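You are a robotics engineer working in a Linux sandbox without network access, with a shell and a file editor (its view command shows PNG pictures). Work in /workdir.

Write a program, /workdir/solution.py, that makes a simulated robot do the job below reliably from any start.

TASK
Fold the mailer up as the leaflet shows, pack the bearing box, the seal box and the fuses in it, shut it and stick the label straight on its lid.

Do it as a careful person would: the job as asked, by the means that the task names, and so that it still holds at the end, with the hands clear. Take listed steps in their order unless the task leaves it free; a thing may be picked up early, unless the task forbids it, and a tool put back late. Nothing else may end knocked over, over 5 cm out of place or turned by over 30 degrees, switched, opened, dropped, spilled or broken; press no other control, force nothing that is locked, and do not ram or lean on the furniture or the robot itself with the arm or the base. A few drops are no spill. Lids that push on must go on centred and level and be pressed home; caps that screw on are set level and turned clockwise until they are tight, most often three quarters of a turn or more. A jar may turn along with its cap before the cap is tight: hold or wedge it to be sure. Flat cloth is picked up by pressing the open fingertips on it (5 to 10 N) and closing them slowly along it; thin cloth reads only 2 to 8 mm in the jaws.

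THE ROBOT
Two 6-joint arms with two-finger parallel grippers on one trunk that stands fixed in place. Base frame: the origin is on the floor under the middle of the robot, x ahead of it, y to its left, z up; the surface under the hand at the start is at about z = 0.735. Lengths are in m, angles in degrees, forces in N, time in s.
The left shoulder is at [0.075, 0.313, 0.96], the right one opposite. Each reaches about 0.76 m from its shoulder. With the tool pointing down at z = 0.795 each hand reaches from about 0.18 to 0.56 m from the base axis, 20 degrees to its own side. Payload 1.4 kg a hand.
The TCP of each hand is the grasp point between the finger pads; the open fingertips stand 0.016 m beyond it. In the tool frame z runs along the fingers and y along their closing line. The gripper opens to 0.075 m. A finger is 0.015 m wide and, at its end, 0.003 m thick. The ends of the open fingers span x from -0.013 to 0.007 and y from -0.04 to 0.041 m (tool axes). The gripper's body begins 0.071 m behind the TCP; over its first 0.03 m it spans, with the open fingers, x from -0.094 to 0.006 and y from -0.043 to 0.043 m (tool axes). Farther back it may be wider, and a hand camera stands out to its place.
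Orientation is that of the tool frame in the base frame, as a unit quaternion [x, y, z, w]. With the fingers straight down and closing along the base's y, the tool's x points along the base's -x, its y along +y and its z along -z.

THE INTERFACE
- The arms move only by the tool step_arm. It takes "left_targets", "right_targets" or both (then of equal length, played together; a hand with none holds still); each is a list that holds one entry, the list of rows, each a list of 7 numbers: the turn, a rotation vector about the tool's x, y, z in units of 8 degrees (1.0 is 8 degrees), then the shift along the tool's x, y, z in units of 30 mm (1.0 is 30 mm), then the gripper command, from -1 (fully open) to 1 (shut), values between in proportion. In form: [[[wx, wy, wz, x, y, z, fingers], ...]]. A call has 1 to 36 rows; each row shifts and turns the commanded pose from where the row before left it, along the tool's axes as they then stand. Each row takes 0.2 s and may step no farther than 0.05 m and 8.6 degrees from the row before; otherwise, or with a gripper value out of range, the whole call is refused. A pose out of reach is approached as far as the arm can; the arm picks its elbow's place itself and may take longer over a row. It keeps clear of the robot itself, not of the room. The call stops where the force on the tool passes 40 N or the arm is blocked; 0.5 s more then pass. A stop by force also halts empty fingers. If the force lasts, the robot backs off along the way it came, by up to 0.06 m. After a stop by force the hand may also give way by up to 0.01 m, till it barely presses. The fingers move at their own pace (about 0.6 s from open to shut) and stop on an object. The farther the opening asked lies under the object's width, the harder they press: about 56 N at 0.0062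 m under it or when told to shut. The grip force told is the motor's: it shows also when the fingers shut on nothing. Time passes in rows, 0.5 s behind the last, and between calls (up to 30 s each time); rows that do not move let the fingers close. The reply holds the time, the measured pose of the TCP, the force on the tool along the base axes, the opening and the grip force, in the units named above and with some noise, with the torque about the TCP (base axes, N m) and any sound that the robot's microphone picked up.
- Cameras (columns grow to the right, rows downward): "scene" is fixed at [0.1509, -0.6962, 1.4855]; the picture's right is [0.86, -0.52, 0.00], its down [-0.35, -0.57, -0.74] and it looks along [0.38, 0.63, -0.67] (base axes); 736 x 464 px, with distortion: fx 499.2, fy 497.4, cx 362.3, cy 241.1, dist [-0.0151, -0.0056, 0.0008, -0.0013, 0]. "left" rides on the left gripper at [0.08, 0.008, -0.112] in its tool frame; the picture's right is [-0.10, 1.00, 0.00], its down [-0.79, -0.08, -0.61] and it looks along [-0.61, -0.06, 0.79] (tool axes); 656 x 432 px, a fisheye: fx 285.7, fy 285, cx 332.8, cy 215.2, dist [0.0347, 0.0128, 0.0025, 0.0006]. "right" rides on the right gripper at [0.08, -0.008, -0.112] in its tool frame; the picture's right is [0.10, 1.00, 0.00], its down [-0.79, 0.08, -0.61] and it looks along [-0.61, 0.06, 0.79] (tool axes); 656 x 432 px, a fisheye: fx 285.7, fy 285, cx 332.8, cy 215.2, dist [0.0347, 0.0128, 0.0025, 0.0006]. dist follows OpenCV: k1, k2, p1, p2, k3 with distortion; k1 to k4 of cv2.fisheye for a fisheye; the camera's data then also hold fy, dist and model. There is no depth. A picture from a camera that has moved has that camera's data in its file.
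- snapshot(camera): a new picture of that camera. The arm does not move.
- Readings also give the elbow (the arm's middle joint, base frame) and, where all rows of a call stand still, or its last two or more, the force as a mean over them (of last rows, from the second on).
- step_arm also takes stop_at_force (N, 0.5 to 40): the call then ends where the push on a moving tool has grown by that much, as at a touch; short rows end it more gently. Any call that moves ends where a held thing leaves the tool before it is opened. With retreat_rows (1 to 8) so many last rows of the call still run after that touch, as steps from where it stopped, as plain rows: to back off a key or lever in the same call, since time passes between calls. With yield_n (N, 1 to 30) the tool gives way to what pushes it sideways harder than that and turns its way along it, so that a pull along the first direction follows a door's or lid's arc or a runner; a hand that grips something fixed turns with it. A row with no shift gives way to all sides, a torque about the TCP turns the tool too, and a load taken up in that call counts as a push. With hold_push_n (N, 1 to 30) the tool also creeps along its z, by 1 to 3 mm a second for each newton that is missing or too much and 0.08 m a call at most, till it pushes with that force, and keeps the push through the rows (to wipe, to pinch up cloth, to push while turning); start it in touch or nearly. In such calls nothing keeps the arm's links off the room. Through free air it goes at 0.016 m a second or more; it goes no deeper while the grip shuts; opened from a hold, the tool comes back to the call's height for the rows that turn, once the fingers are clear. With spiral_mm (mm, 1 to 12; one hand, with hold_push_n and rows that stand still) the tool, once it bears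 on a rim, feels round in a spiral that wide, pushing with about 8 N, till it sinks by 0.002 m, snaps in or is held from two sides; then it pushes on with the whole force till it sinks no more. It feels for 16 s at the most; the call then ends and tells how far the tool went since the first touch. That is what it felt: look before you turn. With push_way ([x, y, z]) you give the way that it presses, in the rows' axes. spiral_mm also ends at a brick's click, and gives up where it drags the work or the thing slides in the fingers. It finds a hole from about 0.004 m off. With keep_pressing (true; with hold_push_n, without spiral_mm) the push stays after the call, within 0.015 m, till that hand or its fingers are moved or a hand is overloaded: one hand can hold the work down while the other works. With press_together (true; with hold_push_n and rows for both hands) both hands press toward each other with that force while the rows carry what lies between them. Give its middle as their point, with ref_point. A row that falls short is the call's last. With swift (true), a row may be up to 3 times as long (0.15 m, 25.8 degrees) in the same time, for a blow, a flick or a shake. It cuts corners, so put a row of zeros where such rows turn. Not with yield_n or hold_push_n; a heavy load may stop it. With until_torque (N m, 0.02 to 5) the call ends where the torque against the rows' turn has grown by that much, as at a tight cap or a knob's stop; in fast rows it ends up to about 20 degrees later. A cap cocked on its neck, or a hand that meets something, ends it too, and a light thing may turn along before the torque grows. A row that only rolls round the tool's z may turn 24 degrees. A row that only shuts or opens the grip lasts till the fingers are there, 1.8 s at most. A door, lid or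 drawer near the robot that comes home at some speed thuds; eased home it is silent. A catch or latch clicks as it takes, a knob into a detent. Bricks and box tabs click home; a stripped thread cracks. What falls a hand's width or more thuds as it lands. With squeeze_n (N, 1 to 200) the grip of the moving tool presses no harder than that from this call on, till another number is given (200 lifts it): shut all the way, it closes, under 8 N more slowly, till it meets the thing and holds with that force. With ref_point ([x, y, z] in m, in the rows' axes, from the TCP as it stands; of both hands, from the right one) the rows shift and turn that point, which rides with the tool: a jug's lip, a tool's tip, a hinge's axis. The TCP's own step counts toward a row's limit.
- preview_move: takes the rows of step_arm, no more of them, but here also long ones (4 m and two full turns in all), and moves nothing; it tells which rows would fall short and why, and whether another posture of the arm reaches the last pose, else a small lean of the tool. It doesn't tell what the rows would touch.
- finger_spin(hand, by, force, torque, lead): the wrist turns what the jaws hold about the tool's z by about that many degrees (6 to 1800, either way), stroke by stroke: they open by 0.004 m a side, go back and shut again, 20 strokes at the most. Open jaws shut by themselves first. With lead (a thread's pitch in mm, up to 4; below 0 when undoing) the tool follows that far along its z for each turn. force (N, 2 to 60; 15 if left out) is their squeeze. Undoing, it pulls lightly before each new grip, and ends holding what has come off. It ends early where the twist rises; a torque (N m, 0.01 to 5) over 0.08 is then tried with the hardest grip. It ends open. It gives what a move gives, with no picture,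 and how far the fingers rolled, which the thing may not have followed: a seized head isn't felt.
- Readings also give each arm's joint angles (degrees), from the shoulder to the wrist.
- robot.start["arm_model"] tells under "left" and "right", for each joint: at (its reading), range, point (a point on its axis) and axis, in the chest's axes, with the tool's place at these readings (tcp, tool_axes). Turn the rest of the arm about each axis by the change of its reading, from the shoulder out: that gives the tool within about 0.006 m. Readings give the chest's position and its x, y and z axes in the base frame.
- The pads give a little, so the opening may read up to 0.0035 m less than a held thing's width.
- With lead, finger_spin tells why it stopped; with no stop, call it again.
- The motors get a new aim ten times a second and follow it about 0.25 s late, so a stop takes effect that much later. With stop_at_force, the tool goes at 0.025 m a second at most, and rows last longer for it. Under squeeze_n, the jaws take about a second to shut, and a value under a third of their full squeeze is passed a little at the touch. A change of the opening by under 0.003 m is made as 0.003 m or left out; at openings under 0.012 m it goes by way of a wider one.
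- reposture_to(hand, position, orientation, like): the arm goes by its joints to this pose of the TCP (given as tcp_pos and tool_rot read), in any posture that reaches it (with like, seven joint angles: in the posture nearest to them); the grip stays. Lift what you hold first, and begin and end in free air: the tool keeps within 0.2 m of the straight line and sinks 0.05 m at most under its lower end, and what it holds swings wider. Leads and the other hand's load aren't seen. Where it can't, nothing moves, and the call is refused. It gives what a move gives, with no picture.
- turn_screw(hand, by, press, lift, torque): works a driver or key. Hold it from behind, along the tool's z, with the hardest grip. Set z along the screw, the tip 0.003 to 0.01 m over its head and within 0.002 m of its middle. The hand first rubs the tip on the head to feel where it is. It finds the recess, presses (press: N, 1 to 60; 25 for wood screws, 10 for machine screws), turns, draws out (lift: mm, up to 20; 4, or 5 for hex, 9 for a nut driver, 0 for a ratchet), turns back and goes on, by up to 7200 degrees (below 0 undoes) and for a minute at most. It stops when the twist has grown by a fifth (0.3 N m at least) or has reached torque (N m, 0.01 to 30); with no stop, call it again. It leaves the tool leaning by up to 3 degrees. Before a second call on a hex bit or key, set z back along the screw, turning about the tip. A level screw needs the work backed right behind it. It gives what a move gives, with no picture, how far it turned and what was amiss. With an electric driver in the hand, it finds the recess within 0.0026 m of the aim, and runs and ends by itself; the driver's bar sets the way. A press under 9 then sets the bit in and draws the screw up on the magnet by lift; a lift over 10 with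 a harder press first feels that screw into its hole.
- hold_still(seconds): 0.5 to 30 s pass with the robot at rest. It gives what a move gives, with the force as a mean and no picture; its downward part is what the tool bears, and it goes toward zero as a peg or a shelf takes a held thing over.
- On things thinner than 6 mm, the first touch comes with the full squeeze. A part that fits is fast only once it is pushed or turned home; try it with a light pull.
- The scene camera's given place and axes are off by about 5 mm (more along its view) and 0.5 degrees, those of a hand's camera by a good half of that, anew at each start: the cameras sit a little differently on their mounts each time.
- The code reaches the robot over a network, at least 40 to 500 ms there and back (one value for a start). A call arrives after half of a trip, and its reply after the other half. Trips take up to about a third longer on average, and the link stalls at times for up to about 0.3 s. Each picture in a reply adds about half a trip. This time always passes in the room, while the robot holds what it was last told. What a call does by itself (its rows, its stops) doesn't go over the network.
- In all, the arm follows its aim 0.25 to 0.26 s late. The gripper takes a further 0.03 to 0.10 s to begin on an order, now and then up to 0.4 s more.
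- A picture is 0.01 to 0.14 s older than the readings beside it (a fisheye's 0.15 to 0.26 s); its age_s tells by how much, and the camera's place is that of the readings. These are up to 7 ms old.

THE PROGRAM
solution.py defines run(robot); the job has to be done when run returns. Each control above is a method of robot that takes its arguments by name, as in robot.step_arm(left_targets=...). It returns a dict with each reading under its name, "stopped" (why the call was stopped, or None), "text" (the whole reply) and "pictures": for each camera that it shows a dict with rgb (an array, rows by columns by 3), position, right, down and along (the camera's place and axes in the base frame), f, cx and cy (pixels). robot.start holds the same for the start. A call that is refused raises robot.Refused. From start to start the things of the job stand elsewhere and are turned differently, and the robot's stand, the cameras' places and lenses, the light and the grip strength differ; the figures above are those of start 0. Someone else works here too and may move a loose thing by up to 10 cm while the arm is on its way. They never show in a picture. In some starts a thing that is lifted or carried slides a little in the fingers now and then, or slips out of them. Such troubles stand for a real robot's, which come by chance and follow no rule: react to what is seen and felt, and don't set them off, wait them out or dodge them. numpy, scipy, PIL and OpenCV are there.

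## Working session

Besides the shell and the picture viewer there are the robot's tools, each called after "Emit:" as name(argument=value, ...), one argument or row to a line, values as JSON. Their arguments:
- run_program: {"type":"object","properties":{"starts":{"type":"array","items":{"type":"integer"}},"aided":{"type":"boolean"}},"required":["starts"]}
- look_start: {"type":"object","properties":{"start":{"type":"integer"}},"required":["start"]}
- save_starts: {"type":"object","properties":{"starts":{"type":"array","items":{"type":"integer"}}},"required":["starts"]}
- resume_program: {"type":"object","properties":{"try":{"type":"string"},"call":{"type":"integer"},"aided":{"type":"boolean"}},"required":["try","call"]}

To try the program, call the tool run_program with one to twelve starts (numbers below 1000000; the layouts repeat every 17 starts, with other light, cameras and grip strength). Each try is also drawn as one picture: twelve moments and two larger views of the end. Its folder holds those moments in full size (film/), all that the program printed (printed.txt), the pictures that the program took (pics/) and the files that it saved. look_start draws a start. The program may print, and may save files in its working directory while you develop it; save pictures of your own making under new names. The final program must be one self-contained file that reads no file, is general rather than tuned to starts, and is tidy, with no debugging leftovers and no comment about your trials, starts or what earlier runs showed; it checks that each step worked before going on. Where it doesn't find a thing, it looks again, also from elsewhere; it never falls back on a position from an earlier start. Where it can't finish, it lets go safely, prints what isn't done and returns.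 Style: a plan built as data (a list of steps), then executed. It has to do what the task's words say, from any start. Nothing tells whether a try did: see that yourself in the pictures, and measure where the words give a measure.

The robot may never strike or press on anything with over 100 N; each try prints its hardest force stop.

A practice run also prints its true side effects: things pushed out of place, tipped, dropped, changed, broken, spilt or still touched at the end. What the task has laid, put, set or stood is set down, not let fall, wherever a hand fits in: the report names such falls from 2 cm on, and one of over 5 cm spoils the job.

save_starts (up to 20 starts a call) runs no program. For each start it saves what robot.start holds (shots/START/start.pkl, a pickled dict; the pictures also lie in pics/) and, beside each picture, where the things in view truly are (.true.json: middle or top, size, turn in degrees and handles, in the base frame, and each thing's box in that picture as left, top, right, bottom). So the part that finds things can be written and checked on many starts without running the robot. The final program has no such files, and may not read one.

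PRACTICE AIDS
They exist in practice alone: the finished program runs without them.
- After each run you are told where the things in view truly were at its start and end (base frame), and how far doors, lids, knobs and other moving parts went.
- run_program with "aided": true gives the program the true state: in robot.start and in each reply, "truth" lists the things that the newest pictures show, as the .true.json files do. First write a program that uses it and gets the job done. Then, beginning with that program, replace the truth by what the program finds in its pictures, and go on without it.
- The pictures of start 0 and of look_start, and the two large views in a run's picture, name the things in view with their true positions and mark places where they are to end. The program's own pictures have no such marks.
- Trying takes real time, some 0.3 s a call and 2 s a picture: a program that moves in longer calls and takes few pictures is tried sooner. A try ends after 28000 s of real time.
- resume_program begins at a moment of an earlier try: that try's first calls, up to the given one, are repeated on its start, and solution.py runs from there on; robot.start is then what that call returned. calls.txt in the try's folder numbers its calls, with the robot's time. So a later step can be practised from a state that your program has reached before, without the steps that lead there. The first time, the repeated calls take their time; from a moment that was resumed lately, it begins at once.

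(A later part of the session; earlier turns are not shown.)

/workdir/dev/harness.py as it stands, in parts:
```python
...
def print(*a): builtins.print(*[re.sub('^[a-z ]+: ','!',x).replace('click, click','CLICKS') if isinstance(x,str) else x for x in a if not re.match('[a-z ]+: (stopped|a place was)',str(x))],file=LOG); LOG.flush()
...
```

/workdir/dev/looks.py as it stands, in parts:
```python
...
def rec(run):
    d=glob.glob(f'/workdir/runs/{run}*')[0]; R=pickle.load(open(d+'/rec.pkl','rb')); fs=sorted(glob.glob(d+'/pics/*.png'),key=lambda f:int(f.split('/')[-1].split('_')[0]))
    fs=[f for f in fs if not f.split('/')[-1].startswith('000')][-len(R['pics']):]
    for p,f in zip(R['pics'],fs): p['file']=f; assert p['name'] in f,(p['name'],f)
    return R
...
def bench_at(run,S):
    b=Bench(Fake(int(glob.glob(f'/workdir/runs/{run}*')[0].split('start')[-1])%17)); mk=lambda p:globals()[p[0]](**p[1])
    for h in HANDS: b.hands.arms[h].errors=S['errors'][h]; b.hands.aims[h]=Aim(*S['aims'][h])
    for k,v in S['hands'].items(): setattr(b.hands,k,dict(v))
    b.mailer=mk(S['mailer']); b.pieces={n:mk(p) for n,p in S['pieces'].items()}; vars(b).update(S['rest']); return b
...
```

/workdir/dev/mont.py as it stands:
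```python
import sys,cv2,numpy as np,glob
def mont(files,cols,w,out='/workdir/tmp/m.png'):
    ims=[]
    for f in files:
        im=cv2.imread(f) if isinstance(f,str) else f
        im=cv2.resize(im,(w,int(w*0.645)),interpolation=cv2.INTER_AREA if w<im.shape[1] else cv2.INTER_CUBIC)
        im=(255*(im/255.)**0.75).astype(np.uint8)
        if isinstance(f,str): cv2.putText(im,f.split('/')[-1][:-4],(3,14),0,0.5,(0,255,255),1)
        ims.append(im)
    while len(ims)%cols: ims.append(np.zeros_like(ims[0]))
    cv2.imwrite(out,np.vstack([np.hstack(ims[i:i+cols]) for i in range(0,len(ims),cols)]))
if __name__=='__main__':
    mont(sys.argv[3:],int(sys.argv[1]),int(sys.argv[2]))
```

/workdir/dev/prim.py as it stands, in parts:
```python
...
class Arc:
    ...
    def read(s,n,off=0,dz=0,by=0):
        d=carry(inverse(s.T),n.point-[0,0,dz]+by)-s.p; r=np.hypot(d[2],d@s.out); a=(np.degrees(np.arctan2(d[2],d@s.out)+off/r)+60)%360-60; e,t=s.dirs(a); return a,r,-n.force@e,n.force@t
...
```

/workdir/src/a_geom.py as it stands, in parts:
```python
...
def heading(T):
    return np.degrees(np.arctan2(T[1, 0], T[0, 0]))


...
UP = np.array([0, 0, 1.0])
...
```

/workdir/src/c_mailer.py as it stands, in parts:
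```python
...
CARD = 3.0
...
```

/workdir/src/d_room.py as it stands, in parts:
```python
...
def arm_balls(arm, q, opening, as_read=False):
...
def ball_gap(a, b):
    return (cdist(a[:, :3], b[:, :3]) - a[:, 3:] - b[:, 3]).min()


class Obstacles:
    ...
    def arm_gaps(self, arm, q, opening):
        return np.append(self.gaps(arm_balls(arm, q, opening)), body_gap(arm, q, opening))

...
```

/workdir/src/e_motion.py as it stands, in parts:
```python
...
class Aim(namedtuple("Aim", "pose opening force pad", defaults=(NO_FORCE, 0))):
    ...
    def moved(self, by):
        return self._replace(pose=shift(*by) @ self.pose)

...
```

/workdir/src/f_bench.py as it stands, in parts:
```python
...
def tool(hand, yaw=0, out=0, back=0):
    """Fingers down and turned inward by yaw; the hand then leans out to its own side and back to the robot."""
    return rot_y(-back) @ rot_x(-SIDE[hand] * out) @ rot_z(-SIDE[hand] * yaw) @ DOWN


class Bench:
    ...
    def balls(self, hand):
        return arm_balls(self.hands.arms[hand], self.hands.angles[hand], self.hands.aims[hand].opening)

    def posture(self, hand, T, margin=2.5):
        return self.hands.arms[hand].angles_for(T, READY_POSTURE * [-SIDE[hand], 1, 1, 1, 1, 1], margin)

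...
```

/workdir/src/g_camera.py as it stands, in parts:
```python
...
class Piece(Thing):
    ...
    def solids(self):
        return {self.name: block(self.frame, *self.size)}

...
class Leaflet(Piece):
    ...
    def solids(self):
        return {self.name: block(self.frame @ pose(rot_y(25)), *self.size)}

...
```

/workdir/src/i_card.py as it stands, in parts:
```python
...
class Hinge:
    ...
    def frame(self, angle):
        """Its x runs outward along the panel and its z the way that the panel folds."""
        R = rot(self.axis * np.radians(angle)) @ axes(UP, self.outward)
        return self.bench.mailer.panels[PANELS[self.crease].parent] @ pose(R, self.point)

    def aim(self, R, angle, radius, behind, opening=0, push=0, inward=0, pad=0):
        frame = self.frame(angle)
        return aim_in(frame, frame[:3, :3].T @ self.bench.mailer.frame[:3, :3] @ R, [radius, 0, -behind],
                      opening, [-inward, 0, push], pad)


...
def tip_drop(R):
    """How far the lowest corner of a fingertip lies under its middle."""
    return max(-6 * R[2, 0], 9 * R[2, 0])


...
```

View /workdir/tmp/m.png

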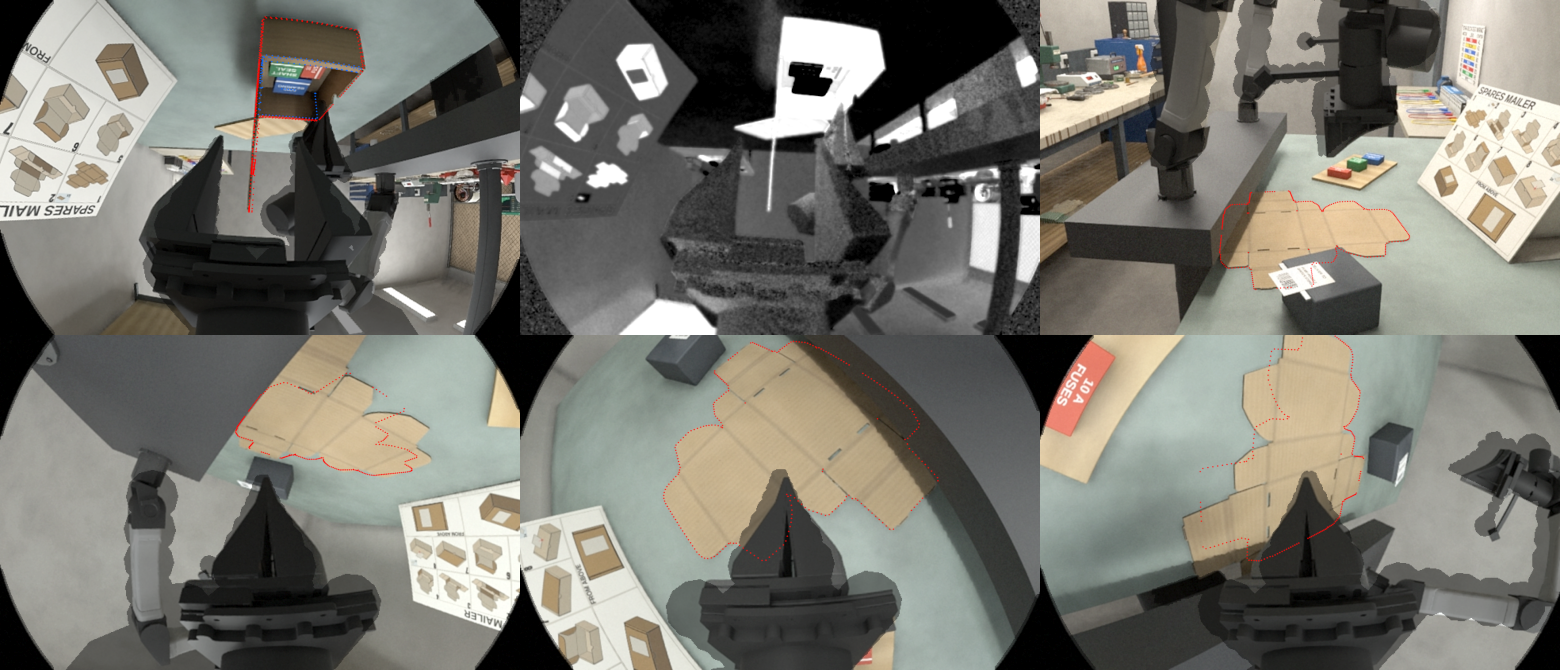

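```bash
cd /workdir && export OMP_NUM_THREADS=1 OPENBLAS_NUM_THREADS=1 && cat src/d_room.py | sed -n '/^HAND/,$p' | head -120; cat > tmp/t13.py <<'E'
import sys; sys.argv[1:]=[]
exec(open('/workdir/dev/looks.py').read())
R=rec('078_start5'); b=bench_at('078_start5',R['states']['end']); b.unseen={}
for n,p in b.pieces.items(): print(n,p.frame[:2,3],round(heading(p.frame)),end='; ')
Rr=tool('left',out=38); a=b.aim(Rr,[32,86,CARD]+tip_drop(Rr)*UP).moved(20*UP); q,miss=b.posture('left',a.pose); ob=Obstacles(b.solids()); arm=b.hands.arms['left']
print('\n',a.point,np.degrees(q),miss,[(n,round(g)) for n,g in zip([*ob.names,'body'],ob.arm_gaps(arm,q,0)) if g<30], ball_gap(arm_balls(arm,q,0),b.balls('right')))
print(np.degrees(arm.errors[:6]),arm.errors[15:], b.hands.aims['right'].point, b.hands.aims['left'].point)
E
python tmp/t13.py; sed -n 1,8p runs/078_start5/log.txt | cut -c1-150 >/dev/null; tail -14 runs/078_start5/log.txt | cut -c1-150
```

```text
bearing box [473.54 217.36] 178; seal box [494.74 301.11] -102; fuses [515.31 383.88] -3; board [494.25 300.94] 174; feeder [ 524.2  -373.58] -32; label [ 481.03 -345.49] -33; leaflet [782.07   2.28] 0; 
 [482.79  -0.3  758.  ] [23.32 86.23 20.5  73.06 52.68  4.26] 21.220842487876467 [('table', 15), ('base', 12), ('back wall', 27), ('left back ear', 28), ('left outer wall', 13)] 365.6753447077283
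[-0.37  0.46 -0.19  1.33 -1.43 -1.2 ] [ 7.52 -1.08 -0.51] [ 380. -330.  910.] [380. 200. 910.]
    [66] r-1,-60,31 d-1,0,2 F0,0,-1 w0.0 go
    [68] l-137,92,4 d-2,1,0 F-2,1,-7 w0.0 r-35,-32,5 d2,-3,1 F-3,3,-7 w0.0 slide_mailer M-39,27,5
    [69] l-138,91,4 d-3,0,1 F-2,0,-7 w0.0 r-35,-31,5 d1,-1,1 F-3,3,-6 w0.0 slide_mailer M-40,27,6
    [70] l-138,91,4 d-2,1,1 F-1,0,-7 w0.0 r-39,-28,5 d-2,1,2 F-2,3,-5 w0.0 slide_mailer M-40,27,6
    [71] l-86,72,32 d-1,2,-2 F0,0,-0 w0.0 r-3,-58,33 d-3,2,-0 F0,0,0 w0.0 slide_mailer M3,-4,-0
    [72] l-130,235,173 d-1,-1,-2 F0,1,2 w0.0 go M3,-4,-0
    [73] r53,-263,175 d0,0,-0 F0,0,0 w0.0 go M3,-4,-0
!the left hand finds no way to its aim
!the left hand finds no way to its aim
!the left hand finds no way to its aim
!the left hand finds no way to its aim
!the left hand finds no way to its aim
!the left hand finds no way to its aim
# STOPPED it did not work in 6 tries
```

```bash
cd /workdir && ./lgr 078_start10 9 429 510; ./lg 078_start10 | grep '^#' | tail -4
```

```text
# survey[63] M-5,-1,-0 dz-1,-1 edge 333 bb:0,-3,0,-1 sb:4,1,0,-0 f:0,-4,0,-0 l:5,-2,0,0 #0[201] @391,-181,20 fw=26 >>[208] left OOR(row 1: the arm would meet the other arm; 0.009 m and 2.0 degr >>[209] left OOR(row 1: the arm would meet the other arm; 0.015 m and 2.0 degr #1[241] @423,-78,15 fw=95 lfe=-41 rfe=-41 #2[266] @413,-64,10 rbe=16 #3[289] @411,41,-0 rbe=83 #4[328] @406,-63,-11 bw=41 lbe=88 #5[342] @405,-63,-10 lfe=81 #6[356] @402,-63,-12 rfe=81 #7[366] @399,-60,-10 row=15 #8[385] @407,-64,-2 low=15 glance[391] row=1(16) insp[428] liw=66(78) glance[434] row=1(9) >>[437] STOP r3 (left): the held thing left the tool >>[446] STOP r17 (left): 40 N insp[465] lwt=28(35) glance[467] bw=49(41) liw=80(73) lwt=28(35) insp[474] lwt=28(35) lbe=88(80) glance[476] l=-10(-1) glance[480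] row=1(9) liw=80(71) lwt=28(35) >>[483] STOP r3 (left): the held thing left the tool insp[509] lwt=27(35) glance[511] liw=81(73) lwt=27(35) lbe=88(80) insp[518] lwt=27(35) glance[520] l=-12(-4) glance[524] M0,3,0 t2 row=1(9) liw=81(71) lwt=27(35) >>[527] STOP r3 (left): the held thing left the tool >>[534] STOP r9 (left): the held thing left the tool >>[535] stopped (left): the held thing left the tool insp[557] lwt=27(35) glance[559] l=-13(-6) glance[563] row=1(10) liw=80(71) lwt=27(35) >>[566] STOP r3 (left): the held thing left the tool >>[573] STOP r9 (left): the held thing left the tool >>[578] STOP r1 (left): the held thing left the tool insp[598] liw=81(73) lwt=27(35) glance[600] liw=81(73) lwt=27(35) insp[607] lwt=27(35) glance[613] row=1(10) liw=80(70) lwt=27(35) >>[616] STOP r3 (left): the held thing left the tool >>[625] STOP r20 (left): 40 N insp[644] liw=82(74) lwt=26(35) glance[646] liw=82(74) insp[653] liw=81(73) lwt=26(35) glance[659] row=1(9) liw=81(70) lwt=26(35) >>[662] STOP r3 (left): the held thing left the tool >>[671] STOP r21 (left): the held thing left the tool insp[691] liw=82(73) lwt=26(35) glance[697] row=1(10) liw=82(71) lwt=26(35) >>[700] STOP r3 (left): the held thing left the tool >>[707] STOP r9 (left): the held thing left the tool >>[712] STOP r1 (left): the held thing left the tool insp[732] liw=82(73) lwt=26(35) # STOPPED it did not work in 8 tries 
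```

```bash
cd /workdir && cat lgr lgs tf; ./lgr 078_start10 9 | head -c 5000
```

```text
#!/bin/bash
# lgr run step: the rolling hand's calls of a lock step
DROP='[lr][fb]e' /workdir/lgs $1 $2 1 99 | sed 's/\(w[0-9.]*\) [lr][-0-9,]* d[-0-9,]* F[-0-9,]* w[0-9.]*/\1/; s/ row=[0-9] / /' | sed -n '/,-\?12[0-9],[89][0-9] /,$p' | sed -n "${3:-1},${4:-14}p"
#!/bin/bash
# lgs run step [first last]: contact calls of a step, tersely
/workdir/lg $1 $2 | grep -v ' go\|pull_mailer\|^glance\|^insp.\{0,8\}$\|^$' | sed "s/ \(${DROP:-[lr][fb]e}\)=[-0-9]*([-0-9]*)//g; s/([-0-9]*)//g; s/ [a-z]*_[a-z_]*//; s/^ *//" | sed -n "${3:-1},${4:-40}p" | cut -c1-${W:-150}
#!/usr/bin/env python3
# tf run first last names...: true folds (short names) or m (mailer pose) by call
import sys,glob,pickle
R=pickle.load(open(glob.glob(f'/workdir/runs/{sys.argv[1]}*/rec.pkl')[0],'rb')); last=None
for c,T in R['calls']:
    if int(sys.argv[2])<=c<=int(sys.argv[3]):
        d={''.join(w[0] for w in t['name'].split()[1:]):'%.0f'%t['now'] for t in T if 'now' in t}
        d.update({t['name'][:2].upper():'%.0f,%.0f,%.0f,y%.0f,t%.0f'%(*[1000*x for x in t['centre']],t['yaw']+90,t['tilt']) for t in T if t['name'] in('mailer','label','fuses','seal box','bearing box')})
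        o='/'.join(d.get(n,'-') for n in sys.argv[4:])
        if o!=last and o.strip('-/'): print(f'[{c}]{o}',end=' '); last=o
print()
[393] l-17,125,87 d1,-1,1 F0,-2,-1 w0.0 low=69
[394] l-19,82,82 d-1,2,2 F2,-6,-6 w20.2 low=90 liw=15 lwt=24
[395] l-20,71,76 d-2,-3,4 F1,-2,-3 w44.4 low=90 liw=19 lwt=44
[396] l-17,76,74 d1,-4,7 F1,-4,-4 w21.8 low=90 liw=13 lwt=46
[397] l-13,74,58 d5,-4,-2 F2,-1,-13 w25.3 low=90 liw=57 lwt=69
[399] l-11,66,53 d7,-2,5 F1,-1,-4 w30.9 low=89 liw=54 lwt=71
[400] l-12,68,16 d6,-2,-2 F-1,2,-0 w27.4 low=89 liw=89 lwt=74
[401] l-12,92,14 d6,2,-4 F-1,1,1 w14.1 M-5,2,2 liw=107 lwt=68
[402] l-15,93,23 d3,3,7 F7,1,-26 w9.0 R28 M-5,3,1 liw=108 lwt=72
[403] l-15,91,25 d3,1,7 F0,-1,-2 w14.3 M-4,3,1 lwt=67
[404] l-15,91,12 d3,1,-4 F-1,1,1 w28.1 M-4,3,1 lwt=63
[405] l-16,94,12 d2,4,-6 F-1,1,1 w13.9 M-4,3,1 liw=110 lwt=67
[406] l-18,94,21 d0,4,5 F7,1,-25 w8.8 R27 M-4,4,-0 liw=111 lwt=69
[407] l-18,92,23 d0,2,5 F1,-1,-2 w14.1 M-3,4,-0 liw=107 lwt=66
```

```bash
cd /workdir && ./lgr 078_start10 9 15 52 | cut -c1-90; ./tf 078_start10 386 447 fw bw lfe lbe low lwt liw; echo; echo S15; ./lgr 078_start15 9 1 14;  ./tf 078_start15 305 322 fw bw lfe lbe low lwt liw; echo S7; ./tf 078_start7 356 368 fw bw lfe lbe low lwt liw
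```

```text
[408] l-16,90,13 d2,0,-3 F0,1,-0 w27.9 M-3,4,-0 lwt=62
[409] l-17,94,11 d1,4,-7 F-1,1,1 w13.9 liw=111 lwt=66
[410] l-18,94,23 d0,4,7 F7,1,-25 w8.8 R27 M-3,4,-0 liw=110 lwt=70
[411] l-18,92,22 d0,2,4 F1,-1,-2 w13.9 M-2,4,-0 liw=106 lwt=67
[412] l-16,92,12 d2,2,-4 F0,1,-0 w28.1 M-2,4,-0 lwt=62
[413] l-32,94,97 d0,3,-2 F-1,0,3 w75.0 M-2,4,-0 liw=67 lwt=41
[414] r7,-95,63 d-1,3,-1 F1,0,-2 w26.4 M-6,6,-1 low=51 liw=66 lwt=41
[422] l-56,41,38 d3,1,-1 F0,0,-1 w2.6
[424] l-59,63,79 d2,3,-3 F0,0,0 w26.0
insp[428] liw=66
[431] r60,-89,34 d-1,1,-3 F0,0,1 w2.0
[432] r32,-94,27 d-2,1,-2 F0,0,-6 w2.0 bw=92
[435] l-18,121,61 d0,2,-2 F1,-2,-1 w53.6 lwt=43
[436] l-17,93,64 d1,7,-4 F2,-7,-4 w25.3 low=70 lwt=45
>[437] STOP r3 (left): the held thing left the tool
[440] l-15,81,68 d3,1,1 F1,-4,-3 w22.3 M3,-3,-2 low=84 liw=95 lwt=11
[441] l-12,76,53 d6,-2,-7 F1,1,-8 w25.7 M3,-3,-2 low=86 liw=114 lwt=25
[443] l-16,68,48 d2,0,-0 F0,0,-1 w28.6 low=86 liw=112 lwt=26
[444] l-12,66,41 d6,-4,23 F5,-3,-16 w28.1 low=88 liw=134 lwt=6
[445] l-11,83,38 d7,-7,20 F4,-1,-13 w18.0 liw=140 lwt=13
>[446] STOP r17 (left): 40 N
[446] l-12,89,7 d0,0,-0 F-1,0,2 w11.6 M4,-2,-1 liw=124 lwt=53
[447] l-22,91,13 d-4,1,-5 F0,0,2 w14.3 M-1,4,-0 liw=123 lwt=51
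[448] l-22,92,10 d-4,2,-6 F0,0,-1 w27.9 M-1,4,-0 liw=125 lwt=43
[449] l-22,97,9 d-4,7,-9 F0,0,-0 w13.8 M-1,6,-1 liw=121 lwt=56
[450] l-20,99,7 d-2,9,-9 F3,2,-18 w9.0 M0,7,-2 liw=119 lwt=61
[451] l-22,96,13 d-4,6,-5 F-1,0,2 w14.3 M0,7,-2 liw=122 lwt=51
[452] l-22,96,10 d-4,6,-6 F0,0,-0 w27.9 M0,7,-2 liw=120 lwt=46
[453] l-24,97,9 d-6,7,-9 F0,0,-0 w13.9 M0,6,-1 liw=120 lwt=56
[454] l-23,98,18 d-5,8,2 F7,1,-25 w8.3 R26 M1,7,-2 liw=120 lwt=59
[455] l-22,96,18 d-4,6,-0 F1,-1,-1 w15.1 M2,6,-3 liw=122 lwt=50
[456] l-22,95,11 d-4,5,-5 F0,0,-1 w28.4 M2,6,-3 liw=120 lwt=45
[457] l-35,96,95 d-3,5,-3 F0,-1,0 w75.0 M2,6,-3 low=52 liw=81 lwt=28
[458] r6,-100,62 d-4,1,-3 F-1,-1,2 w26.2 M-11,-1,3 low=51 liw=80 lwt=28
insp[465] lwt=28
[468] l-58,39,38 d1,-1,-1 F0,0,-0 w2.6 liw=80 lwt=28
[470] l-62,60,81 d-1,0,-2 F0,0,1 w26.2 liw=80 lwt=28
insp[474] lwt=28
[386]88/40/-/-/-/-/- [388]88/40/-/87/-/-/- [389]88/92/-/-/-/-/1 [390]-/92/-/-/15/1/1 [393]-/-/86/-/69/7/6 [394]-/-/90/90/90/24/15 [395]-/-/90/90/90/44/19 [396]-/-/91/91/90/46/13 [397]-/-/90/90/90/69/57 [398]-/-/90/90/90/71/58 [399]-/-/89/90/89/71/54 [400]-/-/89/90/89/74/89 [401]-/-/90/90/90/68/107 [402]-/-/90/90/90/72/108 [403]-/-/90/90/90/67/106 [404]-/-/89/90/89/63/103 [405]-/-/90/90/90/67/110 [406]-/-/90/90/90/69/111 [407]-/-/90/90/90/66/107 [408]-/-/89/90/89/62/103 [409]-/-/90/90/90/66/111 [410]-/-/90/90/90/70/110 [411]-/-/90/90/90/67/106 [412]-/-/89/90/89/62/104 [413]-/-/83/-/-/41/67 [414]-/-/83/88/51/41/66 [415]85/49/-/-/-/41/- [416]-/-/83/-/51/41/66 [420]85/49/83/88/51/41/66 [422]85/48/82/84/48/41/66 [423]86/47/82/84/48/41/66 [424]86/46/82/84/47/41/66 [425]-/-/82/84/47/41/66 [429]86/46/-/-/-/-/- [431]86/47/-/84/-/-/- [432]86/92/-/-/-/-/- [433]-/-/82/-/47/41/66 [435]-/-/82/88/47/43/68 [436]-/-/89/89/70/45/73 [437]-/-/88/89/79/11/104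 [438]-/-/88/89/80/12/97 [439]-/-/89/89/84/11/95 [441]-/-/89/89/86/25/114 [442]-/-/89/89/86/25/115 [443]-/-/89/89/86/26/112 [444]-/-/89/89/88/6/134 [445]-/-/90/90/90/13/140 [446]-/-/90/90/90/53/124 [447]-/-/90/90/90/51/123 

S15
[312] l-17,122,89 d1,-4,3 F0,-1,-0 w0.0 low=70
[313] l-23,67,85 d-5,-13,5 F1,-1,-2 w19.8 M-9,-5,5 low=90 lwt=35 liw=12
[314] l-19,67,78 d-1,-7,6 F1,-1,-3 w45.6 M-10,-6,6 low=90 lwt=47 liw=9
[315] l-17,73,75 d1,-7,8 F1,-2,-3 w22.4 M-10,-7,6 low=90 lwt=45
[316] l-14,73,59 d4,-5,-1 F2,-1,-13 w25.8 M-10,-7,6 low=88 lwt=99 liw=15
[318] l-2,68,58 d16,0,10 F0,-1,-5 w30.0 M-6,-8,3 low=88 lwt=99 liw=14
[319] l-10,63,19 d8,-7,1 F-1,2,-1 w27.4 M-3,-9,2 low=89 lwt=98 liw=62
[320] l-13,88,15 d5,-2,-3 F0,1,-1 w14.4 M-4,-5,2 lwt=69 liw=109
>[321] !CLICKS
[321] l-18,89,25 d0,-1,9 F8,1,-27 w9.1 R27 M-5,-4,1
[322] l-15,88,28 d3,-2,10 F2,-1,-6 w14.1 M-4,-4,1
[323] l-30,91,97 d2,0,-2 F0,0,1 w74.9 M-4,-4,1
[324] r7,-99,63 d-3,0,-2 F5,1,-5 w25.8 M-4,-3,2
[329] @384,-82,0 low=90 
[305]90/40/-/-/-/-/- [307]90/40/-/89/-/-/- [308]90/91/-/-/-/-/0 [309]-/91/-/-/15/1/0 [312]-/-/87/-/70/7/6 [313]-/-/90/90/90/35/12 [314]-/-/90/90/90/47/9 [315]-/-/90/90/90/45/7 [316]-/-/89/90/88/99/15 [317]-/-/89/90/88/99/14 [318]-/-/89/89/88/99/14 [319]-/-/90/90/89/98/62 [320]-/-/90/90/90/69/109 [321]-/-/90/90/90/81/99 [322]-/-/90/90/90/81/98 
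S7
[356]90/92/-/-/-/1/1 [357]-/92/-/-/16/1/1 [358]-/-/87/-/67/7/6 [359]-/-/90/90/90/28/13 [360]-/-/90/90/90/50/11 [361]-/-/90/90/90/51/7 [362]-/-/89/90/89/98/42 [364]-/-/89/90/88/97/34 [365]-/-/89/90/89/98/63 [366]-/-/90/90/90/69/109 [367]-/-/90/90/90/84/97 [368]-/-/90/90/90/84/96 
```

```bash
cd /workdir && for s in 10 7 15; do echo S$s; grep '^#[1-9]\[' runs/078_start$s/log.txt | cut -d' ' -f1 | tr '\n' ' '; echo; a=$(grep '^#1\[' runs/078_start$s/log.txt | sed 's/.*\[\(.*\)\].*/\1/'); ./tf 078_start$s $((a-8)) $((a+152)) fw; done; cat src/c_mailer.py | sed -n 1,50p
```

```text
S10
#1[241] #2[266] #3[289] #4[328] #5[342] #6[356] #7[366] #8[385] 
[233]152 [234]160 [235]95 [305]94 [334]88 [335]89 [336]88 [348]89 [349]90 [360]89 [379]88 
S7
#1[185] #2[201] #3[224] #4[263] #5[287] #6[310] #7[330] #8[340] #9[375] 
[177]154 [178]160 [179]95 [227]96 [229]95 [259]94 [279]88 [302]89 [303]90 [324]89 [325]90 [326]89 [334]88 [335]89 
S15
#1[169] #2[185] #3[198] #4[236] #5[260] #6[274] #7[284] #8[294] #9[329] 
[161]149 [162]155 [163]91 [240]90 [266]89 [267]90 [278]89 [288]88 [289]89 [297]90 

# ---------------------------------------------------------------- the mailer
# Its frame lies on the table under the middle of the base: u runs to the lid, v to the left.

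CARD = 3.0
Panel = namedtuple("Panel", "parent hinge outward corners")


def both_sides(half):
    return half + [(u, -v) for u, v in reversed(half)]


def cut_blank():
    panels = {
        "base": Panel(None, (0, 0), (1, 0), both_sides([(56.5, 93.3), (-56.5, 93.3)])),
        "front wall": Panel("base", (-56.5, 0), (-1, 0), both_sides([(-56.5, 89.85), (-114.7, 89.85)])),
        "back wall": Panel("base", (56.5, 0), (1, 0), both_sides([(114.4, 89.85), (56.5, 89.85)])),
        "lid": Panel("back wall", (114.4, 0), (1, 0), both_sides([(224.2, 82.1), (114.4, 82.1)])),
        "tuck flap": Panel("lid", (224.2, 0), (1, 0), both_sides(
            [(277.5, 56), (274.5, 67), (266.5, 74.7), (255.5, 77.6), (224.2, 77.6)])),
    }
    ear = [(113, 89.85), (111.5, 116.7), (98.2, 142.6), (64, 142.6), (60, 139), (60, 89.85)]
    wing = [(218.4, 82.1), (203.2, 131.6), (164.5, 131.6), (141.3, 117.2), (129.2, 106.3), (121.1, 95.3), (117, 82.1)]
    for side, sign in SIDE.items():
        for name, parent, corners in (
                ("front ear", "front wall", [(-u, v) for u, v in reversed(ear)]),
                ("back ear", "back wall", ear),
                ("lid wing", "lid", wing),
                ("outer wall", "base", [(58, 93.3), (58, 151.35), (-58, 151.35), (-58, 93.3)]),
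                ("wall top", side + " outer wall", [(54.5, 151.35), (54.5, 158.1), (-54.5, 158.1), (-54.5, 151.35)]),
                ("inner wall", side + " wall top", [(54.3, 158.1), (51, 215.2), (-51, 215.2), (-54.3, 158.1)])):
            mirrored = [(u, sign * v) for u, v in corners][::sign]
            panels[f"{side} {name}"] = Panel(parent, (0, mirrored[0][1]), (0, sign), mirrored)
    return panels


PANELS = cut_blank()
CREASES = [name for name in PANELS if name != "base"]


def crease_line(name):
    """A point of a crease and the axis round which it folds up, in the flat blank."""
    panel = PANELS[name]
    return np.array([*panel.hinge, CARD / 2]), np.array([panel.outward[1], -panel.outward[0], 0.0])


def hangs_on(name, crease):
    return name is not None and (name == crease or hangs_on(PANELS[name].parent, crease))
```

```bash
cd /workdir && W=75 ./lgs 078_start10 0 1 200 | grep -v '^\[[0-9]*\] l[^r]*$' | awk 'NR<=44' | sed 's/ d[-0-9,]* / /g'; cat dev/dry.py
```

```text
[70] l-134,-143,4 F0,-6,-10 w0.0 r-115,-373,1 F0,-3,
[71] l-117,-186,11 F1,-2,-3 w0.0 r-115,-375,2 F0,-3,
[72] l-115,-183,5 F0,3,-2 w0.0 r-115,-375,2 F1,-3,-6
[73] l-3,126,31 F0,0,0 w0.0 r-86,-71,35 F0,0,-2 w0.0 
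[83] l66,8,4 F-1,-4,-6 w0.0 r-126,-212,1 F0,-4,-5 w0.0
[84] l64,-8,5 F0,-3,-4 w0.0 r-127,-215,1 F1,-5,-5 w0.
[85] l64,-8,4 F0,-1,-5 w0.0 r-127,-218,1 F2,-5,-6 w0.
[86] l84,116,31 F0,0,0 w0.0 r-88,-116,34 F1,0,-0 w0.0
[96] l85,78,4 F0,-5,-8 w0.0 r-64,-182,1 F3,-3,-5 w0.0
[97] l81,51,5 F0,-2,-3 w0.0 r-63,-183,1 F4,-3,-5 w0
[98] l83,52,5 F0,1,-4 w0.0 r-62,-190,1 F6,-2,-6 w0.
[99] l81,115,30 F0,0,0 w0.0 r-88,-117,34 F1,0,-0 w0.0
[109] l81,97,4 F-1,-6,-9 w0.0 r-61,-161,1 F3,-3,-4 w
[110] l78,68,5 F0,-2,-2 w0.0 r-60,-179,1 F5,-1,-8
[111] l79,68,4 F0,2,-3 w0.0 r-59,-178,2 F7,1,-8 w0
[112] l80,113,31 F0,0,-0 w0.0 r-90,-118,34 F1,1,-1 w
[122] r-68,-54,2 F0,0,-10 w72.4
[123] r-64,-53,3 F0,-1,-12 w63.4
[124] r-58,-54,3 F0,0,-23 w63.4
[125] r-58,-54,3 F0,0,-21 w62.2
[126] r-55,-54,-0 F-4,0,-15 w48.5 fw=10
[127] r-51,-54,49 F0,0,-1 w69.5 fw=11
[138] l81,93,4 F-1,-5,-9 w0.0 r1,16,4 F1,-3,-6 w0.0 sli
[139] l75,64,5 F0,-2,-4 w0.0 r1,13,4 F1,-3,-8 w0.0 sl
[140] l76,64,5 F0,0,-5 w0.0 r1,13,4 F2,-2,-8 w0.0 sli
[141] l81,113,31 F0,-1,-2 w0.0 r-1,61,36 F0,0,-1 w0.0
[151] l81,94,4 F-1,-5,-9 w0.0 r2,17,4 F1,-3,-7 w0.0 slid
[152] l77,65,5 F0,-2,-3 w0.0 r2,17,4 F2,-2,-7 w0.0 sl
[153] l76,65,5 F0,1,-4 w0.0 r2,16,4 F2,-2,-8 w0.0 sli
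[154] l81,113,31 F0,0,-1 w0.0 r0,60,36 F1,0,-2 w0.0 sl
[164] l81,94,4 F-1,-5,-10 w0.0 r2,19,4 F1,-3,-7 w0.0 sli
[165] l75,64,4 F0,-2,-4 w0.0 r2,18,4 F1,-3,-7 w0.0 sl
[166] l74,64,4 F1,1,-4 w0.0 r3,17,4 F2,-2,-8 w0.0 sli
[167] l81,113,29 F0,0,-1 w0.0 r0,62,36 F1,0,-3 w0.0 sl
[177] l81,94,4 F-1,-5,-8 w0.0 r2,18,4 F1,-3,-7 w0.0 slid
[178] l78,70,6 F-1,-2,-4 w0.0 r2,18,4 F1,-3,-7 w0.0 s
[179] l80,70,4 F0,0,-5 w0.0 r3,17,4 F2,-2,-8 w0.0 slid
[180] l81,113,30 F0,0,0 w0.0 r1,59,35 F0,0,-2 w0.0 sl
[190] r-67,-55,2 F0,0,-10 w72.4
[191] r-62,-56,3 F0,0,-10 w63.4
[192] r-55,-55,3 F1,-1,-25 w63.4
[193] r-56,-56,3 F0,0,-21 w62.7
[194] r-53,-55,0 F-4,0,-17 w52.9 fw=56
[195] r-50,-55,50 F0,-1,-2 w68.3 fw=26
# dry run of the plan: reach and clearances.  usage: dry.py layouts... [from=word]
exec(open('/workdir/dev/env.py').read()); import traceback,time
def short(n): return ''.join(w[0] for w in n.split())
Bench.glance=lambda b,*c:None
def see_closely(b,h,p): return p
def find_item(b,n): return b.pieces[n]
def is_labelled(b): return True
for s in PLAN:
    if getattr(s.check,'__name__','')=='is_labelled' or 'lock' in s.name: s.check=is_labelled
def inspect(b,c=()):
    for hand in sorted(HANDS, key=lambda hand: -b.hands.aims[hand].pose[2, 3]): stand_by(b,hand)
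VERB='-v' in sys.argv
def rig(i):
    b=layout(i); H=b.hands; worst={}; rows=[0]; grip={}
    def play(tracks,**o):
        n=max(map(len,tracks.values())); rows[0]+=n+4; O=Obstacles(b.solids())
        for i in range(n):
            for h,t in tracks.items(): H.row(h,*t[min(i,len(t)-1)])
            if i%2 and i<n-1: continue
            B={h:b.balls(h) for h in HANDS}
            def note(k,g): worst[k]=min(worst.get(k,1e9),g)
            note('arms',ball_gap(B['left'],B['right'])-10)
            C={h:arm_balls(H.arms[h],H.led.get(h,H.angles[h]),H.aims[h].opening) for h in HANDS}
            note('cmd',min(ball_gap(C['left'],C['right']),ball_gap(C['left'],B['right']),ball_gap(B['left'],C['right']))-10)
            for h in tracks:
                note(h[0]+':cmdbody',body_gap(H.arms[h],H.angles[h]+H.levers(h,H.angles[h],H.aims[h])@H.aims[h].force/JOINT_STIFFNESS,H.aims[h].opening)-4)
                a=H.arms[h]; q=H.angles[h]; far=B[h][np.linalg.norm(B[h][:,:3]-B[h][0,:3],axis=1).clip(None,np.linalg.norm(B[h][:,:3]-B[h][len(FINGER_BALLS),:3],axis=1))>25]
                if not len(a.load):
                  for k,g in zip(O.names,O.gaps(far)):
                    if VERB or k not in (*PANELS,*ITEMS,'label'): note(h[0]+':'+(short(k) if k in PANELS else k),g)
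                m=np.degrees(np.minimum(q-a.limits[:,0],a.limits[:,1]-q)); note(f'{h[0]}:J{m.argmin()+1}',m.min())
    H.play=play; H.state=lambda h:H.aims[h]; H.wait=lambda t:None
    def opening(h):
        f=sys._getframe(1); return f.f_locals['hold'].width if 'hold' in f.f_locals else max(H.aims[h].opening,2)
    H.opening=opening; return b,worst,rows
def dry(i):
    b,worst,rows=rig(i); out=f'## {i}'; inspect(b); worst.clear()
    for k,s in enumerate(PLAN):
        o=''; F=b.mailer.frame
        try:
            for t in range(s.tries):
                if t and s.is_done(b): break
                t0=time.process_time(); make_room(b,s.rehearsal or s.action,s.place); t0=time.process_time()-t0; o+=' cpu%.0f'%t0*(t0>5); o+=''.join(f' m{k}={g:.0f}' for k,g in worst.items() if g<6); worst.clear(); s.action(b); inspect(b)
            else: o+=' NOTDONE'
            if t>1: o+=f' x{t}'
        except Trouble as e: o+=f' TROUBLE {e} {[(f.name,f.lineno) for f in traceback.extract_tb(e.__traceback__)[1:-1]]}'
        if F is not b.mailer.frame: o+=' @%.0f,%.0f,%.0f'%(*b.mailer.frame[:2,3],heading(b.mailer.frame))
        o+=''.join(f' {k}={g:.0f}' for k,g in worst.items() if g<6); worst.clear()
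        if o: out+=('\n' if VERB else ' |')+f'{k}'+(' '+s.name if VERB else '')+o
        if 'TROUBLE' in o: break
    return out+' T%.0f'%(rows[0]/5)
if __name__=='__main__':
    from multiprocessing import get_context
    with get_context('fork').Pool(2) as p:
        for o in p.imap(dry,[int(a) for a in sys.argv[1:] if a.isdigit()] or range(17)): print(o)
```

```bash
cd /workdir && ./tf 078_start10 64 210 MA; grep -n '^ *\[\(70\|71\|72\|73\|138\|139\|140\|141\)\]' runs/078_start10/log.txt | cut -c1-140; d=runs/078_start10/pics; f=$(ls $d/*.png | awk -F/ '{split($NF,a,"_"); if (a[1]>=150 && a[1]<=165) print}' | tr '\n' ' '); echo $f | sed "s#$d/##g"; python dev/mont.py 3 500 $(ls $d/*scene.png | sed -n '3p;4p;9p')
```

```text
[64]454,63,737,y5,t0 [68]437,-43,736,y14,t0 [69]379,-112,737,y33,t0 [70]377,-114,737,y34,t0 [73]376,-108,736,y33,t0 [83]379,-166,737,y21,t0 [86]378,-166,737,y21,t0 [96]385,-183,737,y20,t0 [109]386,-183,737,y20,t0 [110]386,-182,737,y20,t0 [112]386,-180,737,y20,t0 [119]386,-180,736,y20,t0 [123]385,-180,736,y20,t0 [127]386,-180,736,y20,t0 [128]385,-180,736,y20,t0 [138]386,-183,736,y20,t0 [141]386,-182,736,y20,t0 [151]386,-183,736,y20,t0 [154]386,-182,737,y20,t0 [164]386,-183,736,y20,t0 [167]386,-182,736,y20,t0 [177]386,-183,736,y20,t0 [180]386,-182,736,y20,t0 [196]386,-183,737,y20,t0 [206]411,-97,736,y15,t0 [207]416,-81,736,y15,t0 [208]417,-81,736,y15,t0 [209]417,-80,736,y15,t0 
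31:    [70] l-134,-143,4 d-17,18,0 F0,-6,-10 w0.0 r-115,-373,1 d-3,1,-2 F0,-3,-5 w0.0 slide_mailer M-92,-170,29
32:    [71] l-117,-186,11 d0,-24,7 F1,-2,-3 w0.0 r-115,-375,2 d-3,-1,-2 F0,-3,-6 w0.0 slide_mailer M-92,-170,29
33:    [72] l-115,-183,5 d2,-21,2 F0,3,-2 w0.0 r-115,-375,2 d-3,-1,-2 F1,-3,-6 w0.0 slide_mailer M-92,-170,29
34:    [73] l-3,126,31 d-3,1,-3 F0,0,0 w0.0 r-86,-71,35 d-1,-1,2 F0,0,-2 w0.0 slide_mailer M21,113,3
75:    [138] l81,93,4 d1,10,1 F-1,-5,-9 w0.0 r1,16,4 d-4,2,0 F1,-3,-6 w0.0 slide_mailer M1,-4,0
76:    [139] l75,64,5 d-5,-19,2 F0,-2,-4 w0.0 r1,13,4 d-4,0,1 F1,-3,-8 w0.0 slide_mailer M1,-4,0
77:    [140] l76,64,5 d-3,-19,1 F0,0,-5 w0.0 r1,13,4 d-4,0,0 F2,-2,-8 w0.0 slide_mailer M1,-4,0
78:    [141] l81,113,31 d-4,-2,-3 F0,-1,-2 w0.0 r-1,61,36 d-1,1,3 F0,0,-1 w0.0 slide_mailer M-7,44,-10
150_right.png 162_scene.png 163_left.png 164_right.png
```

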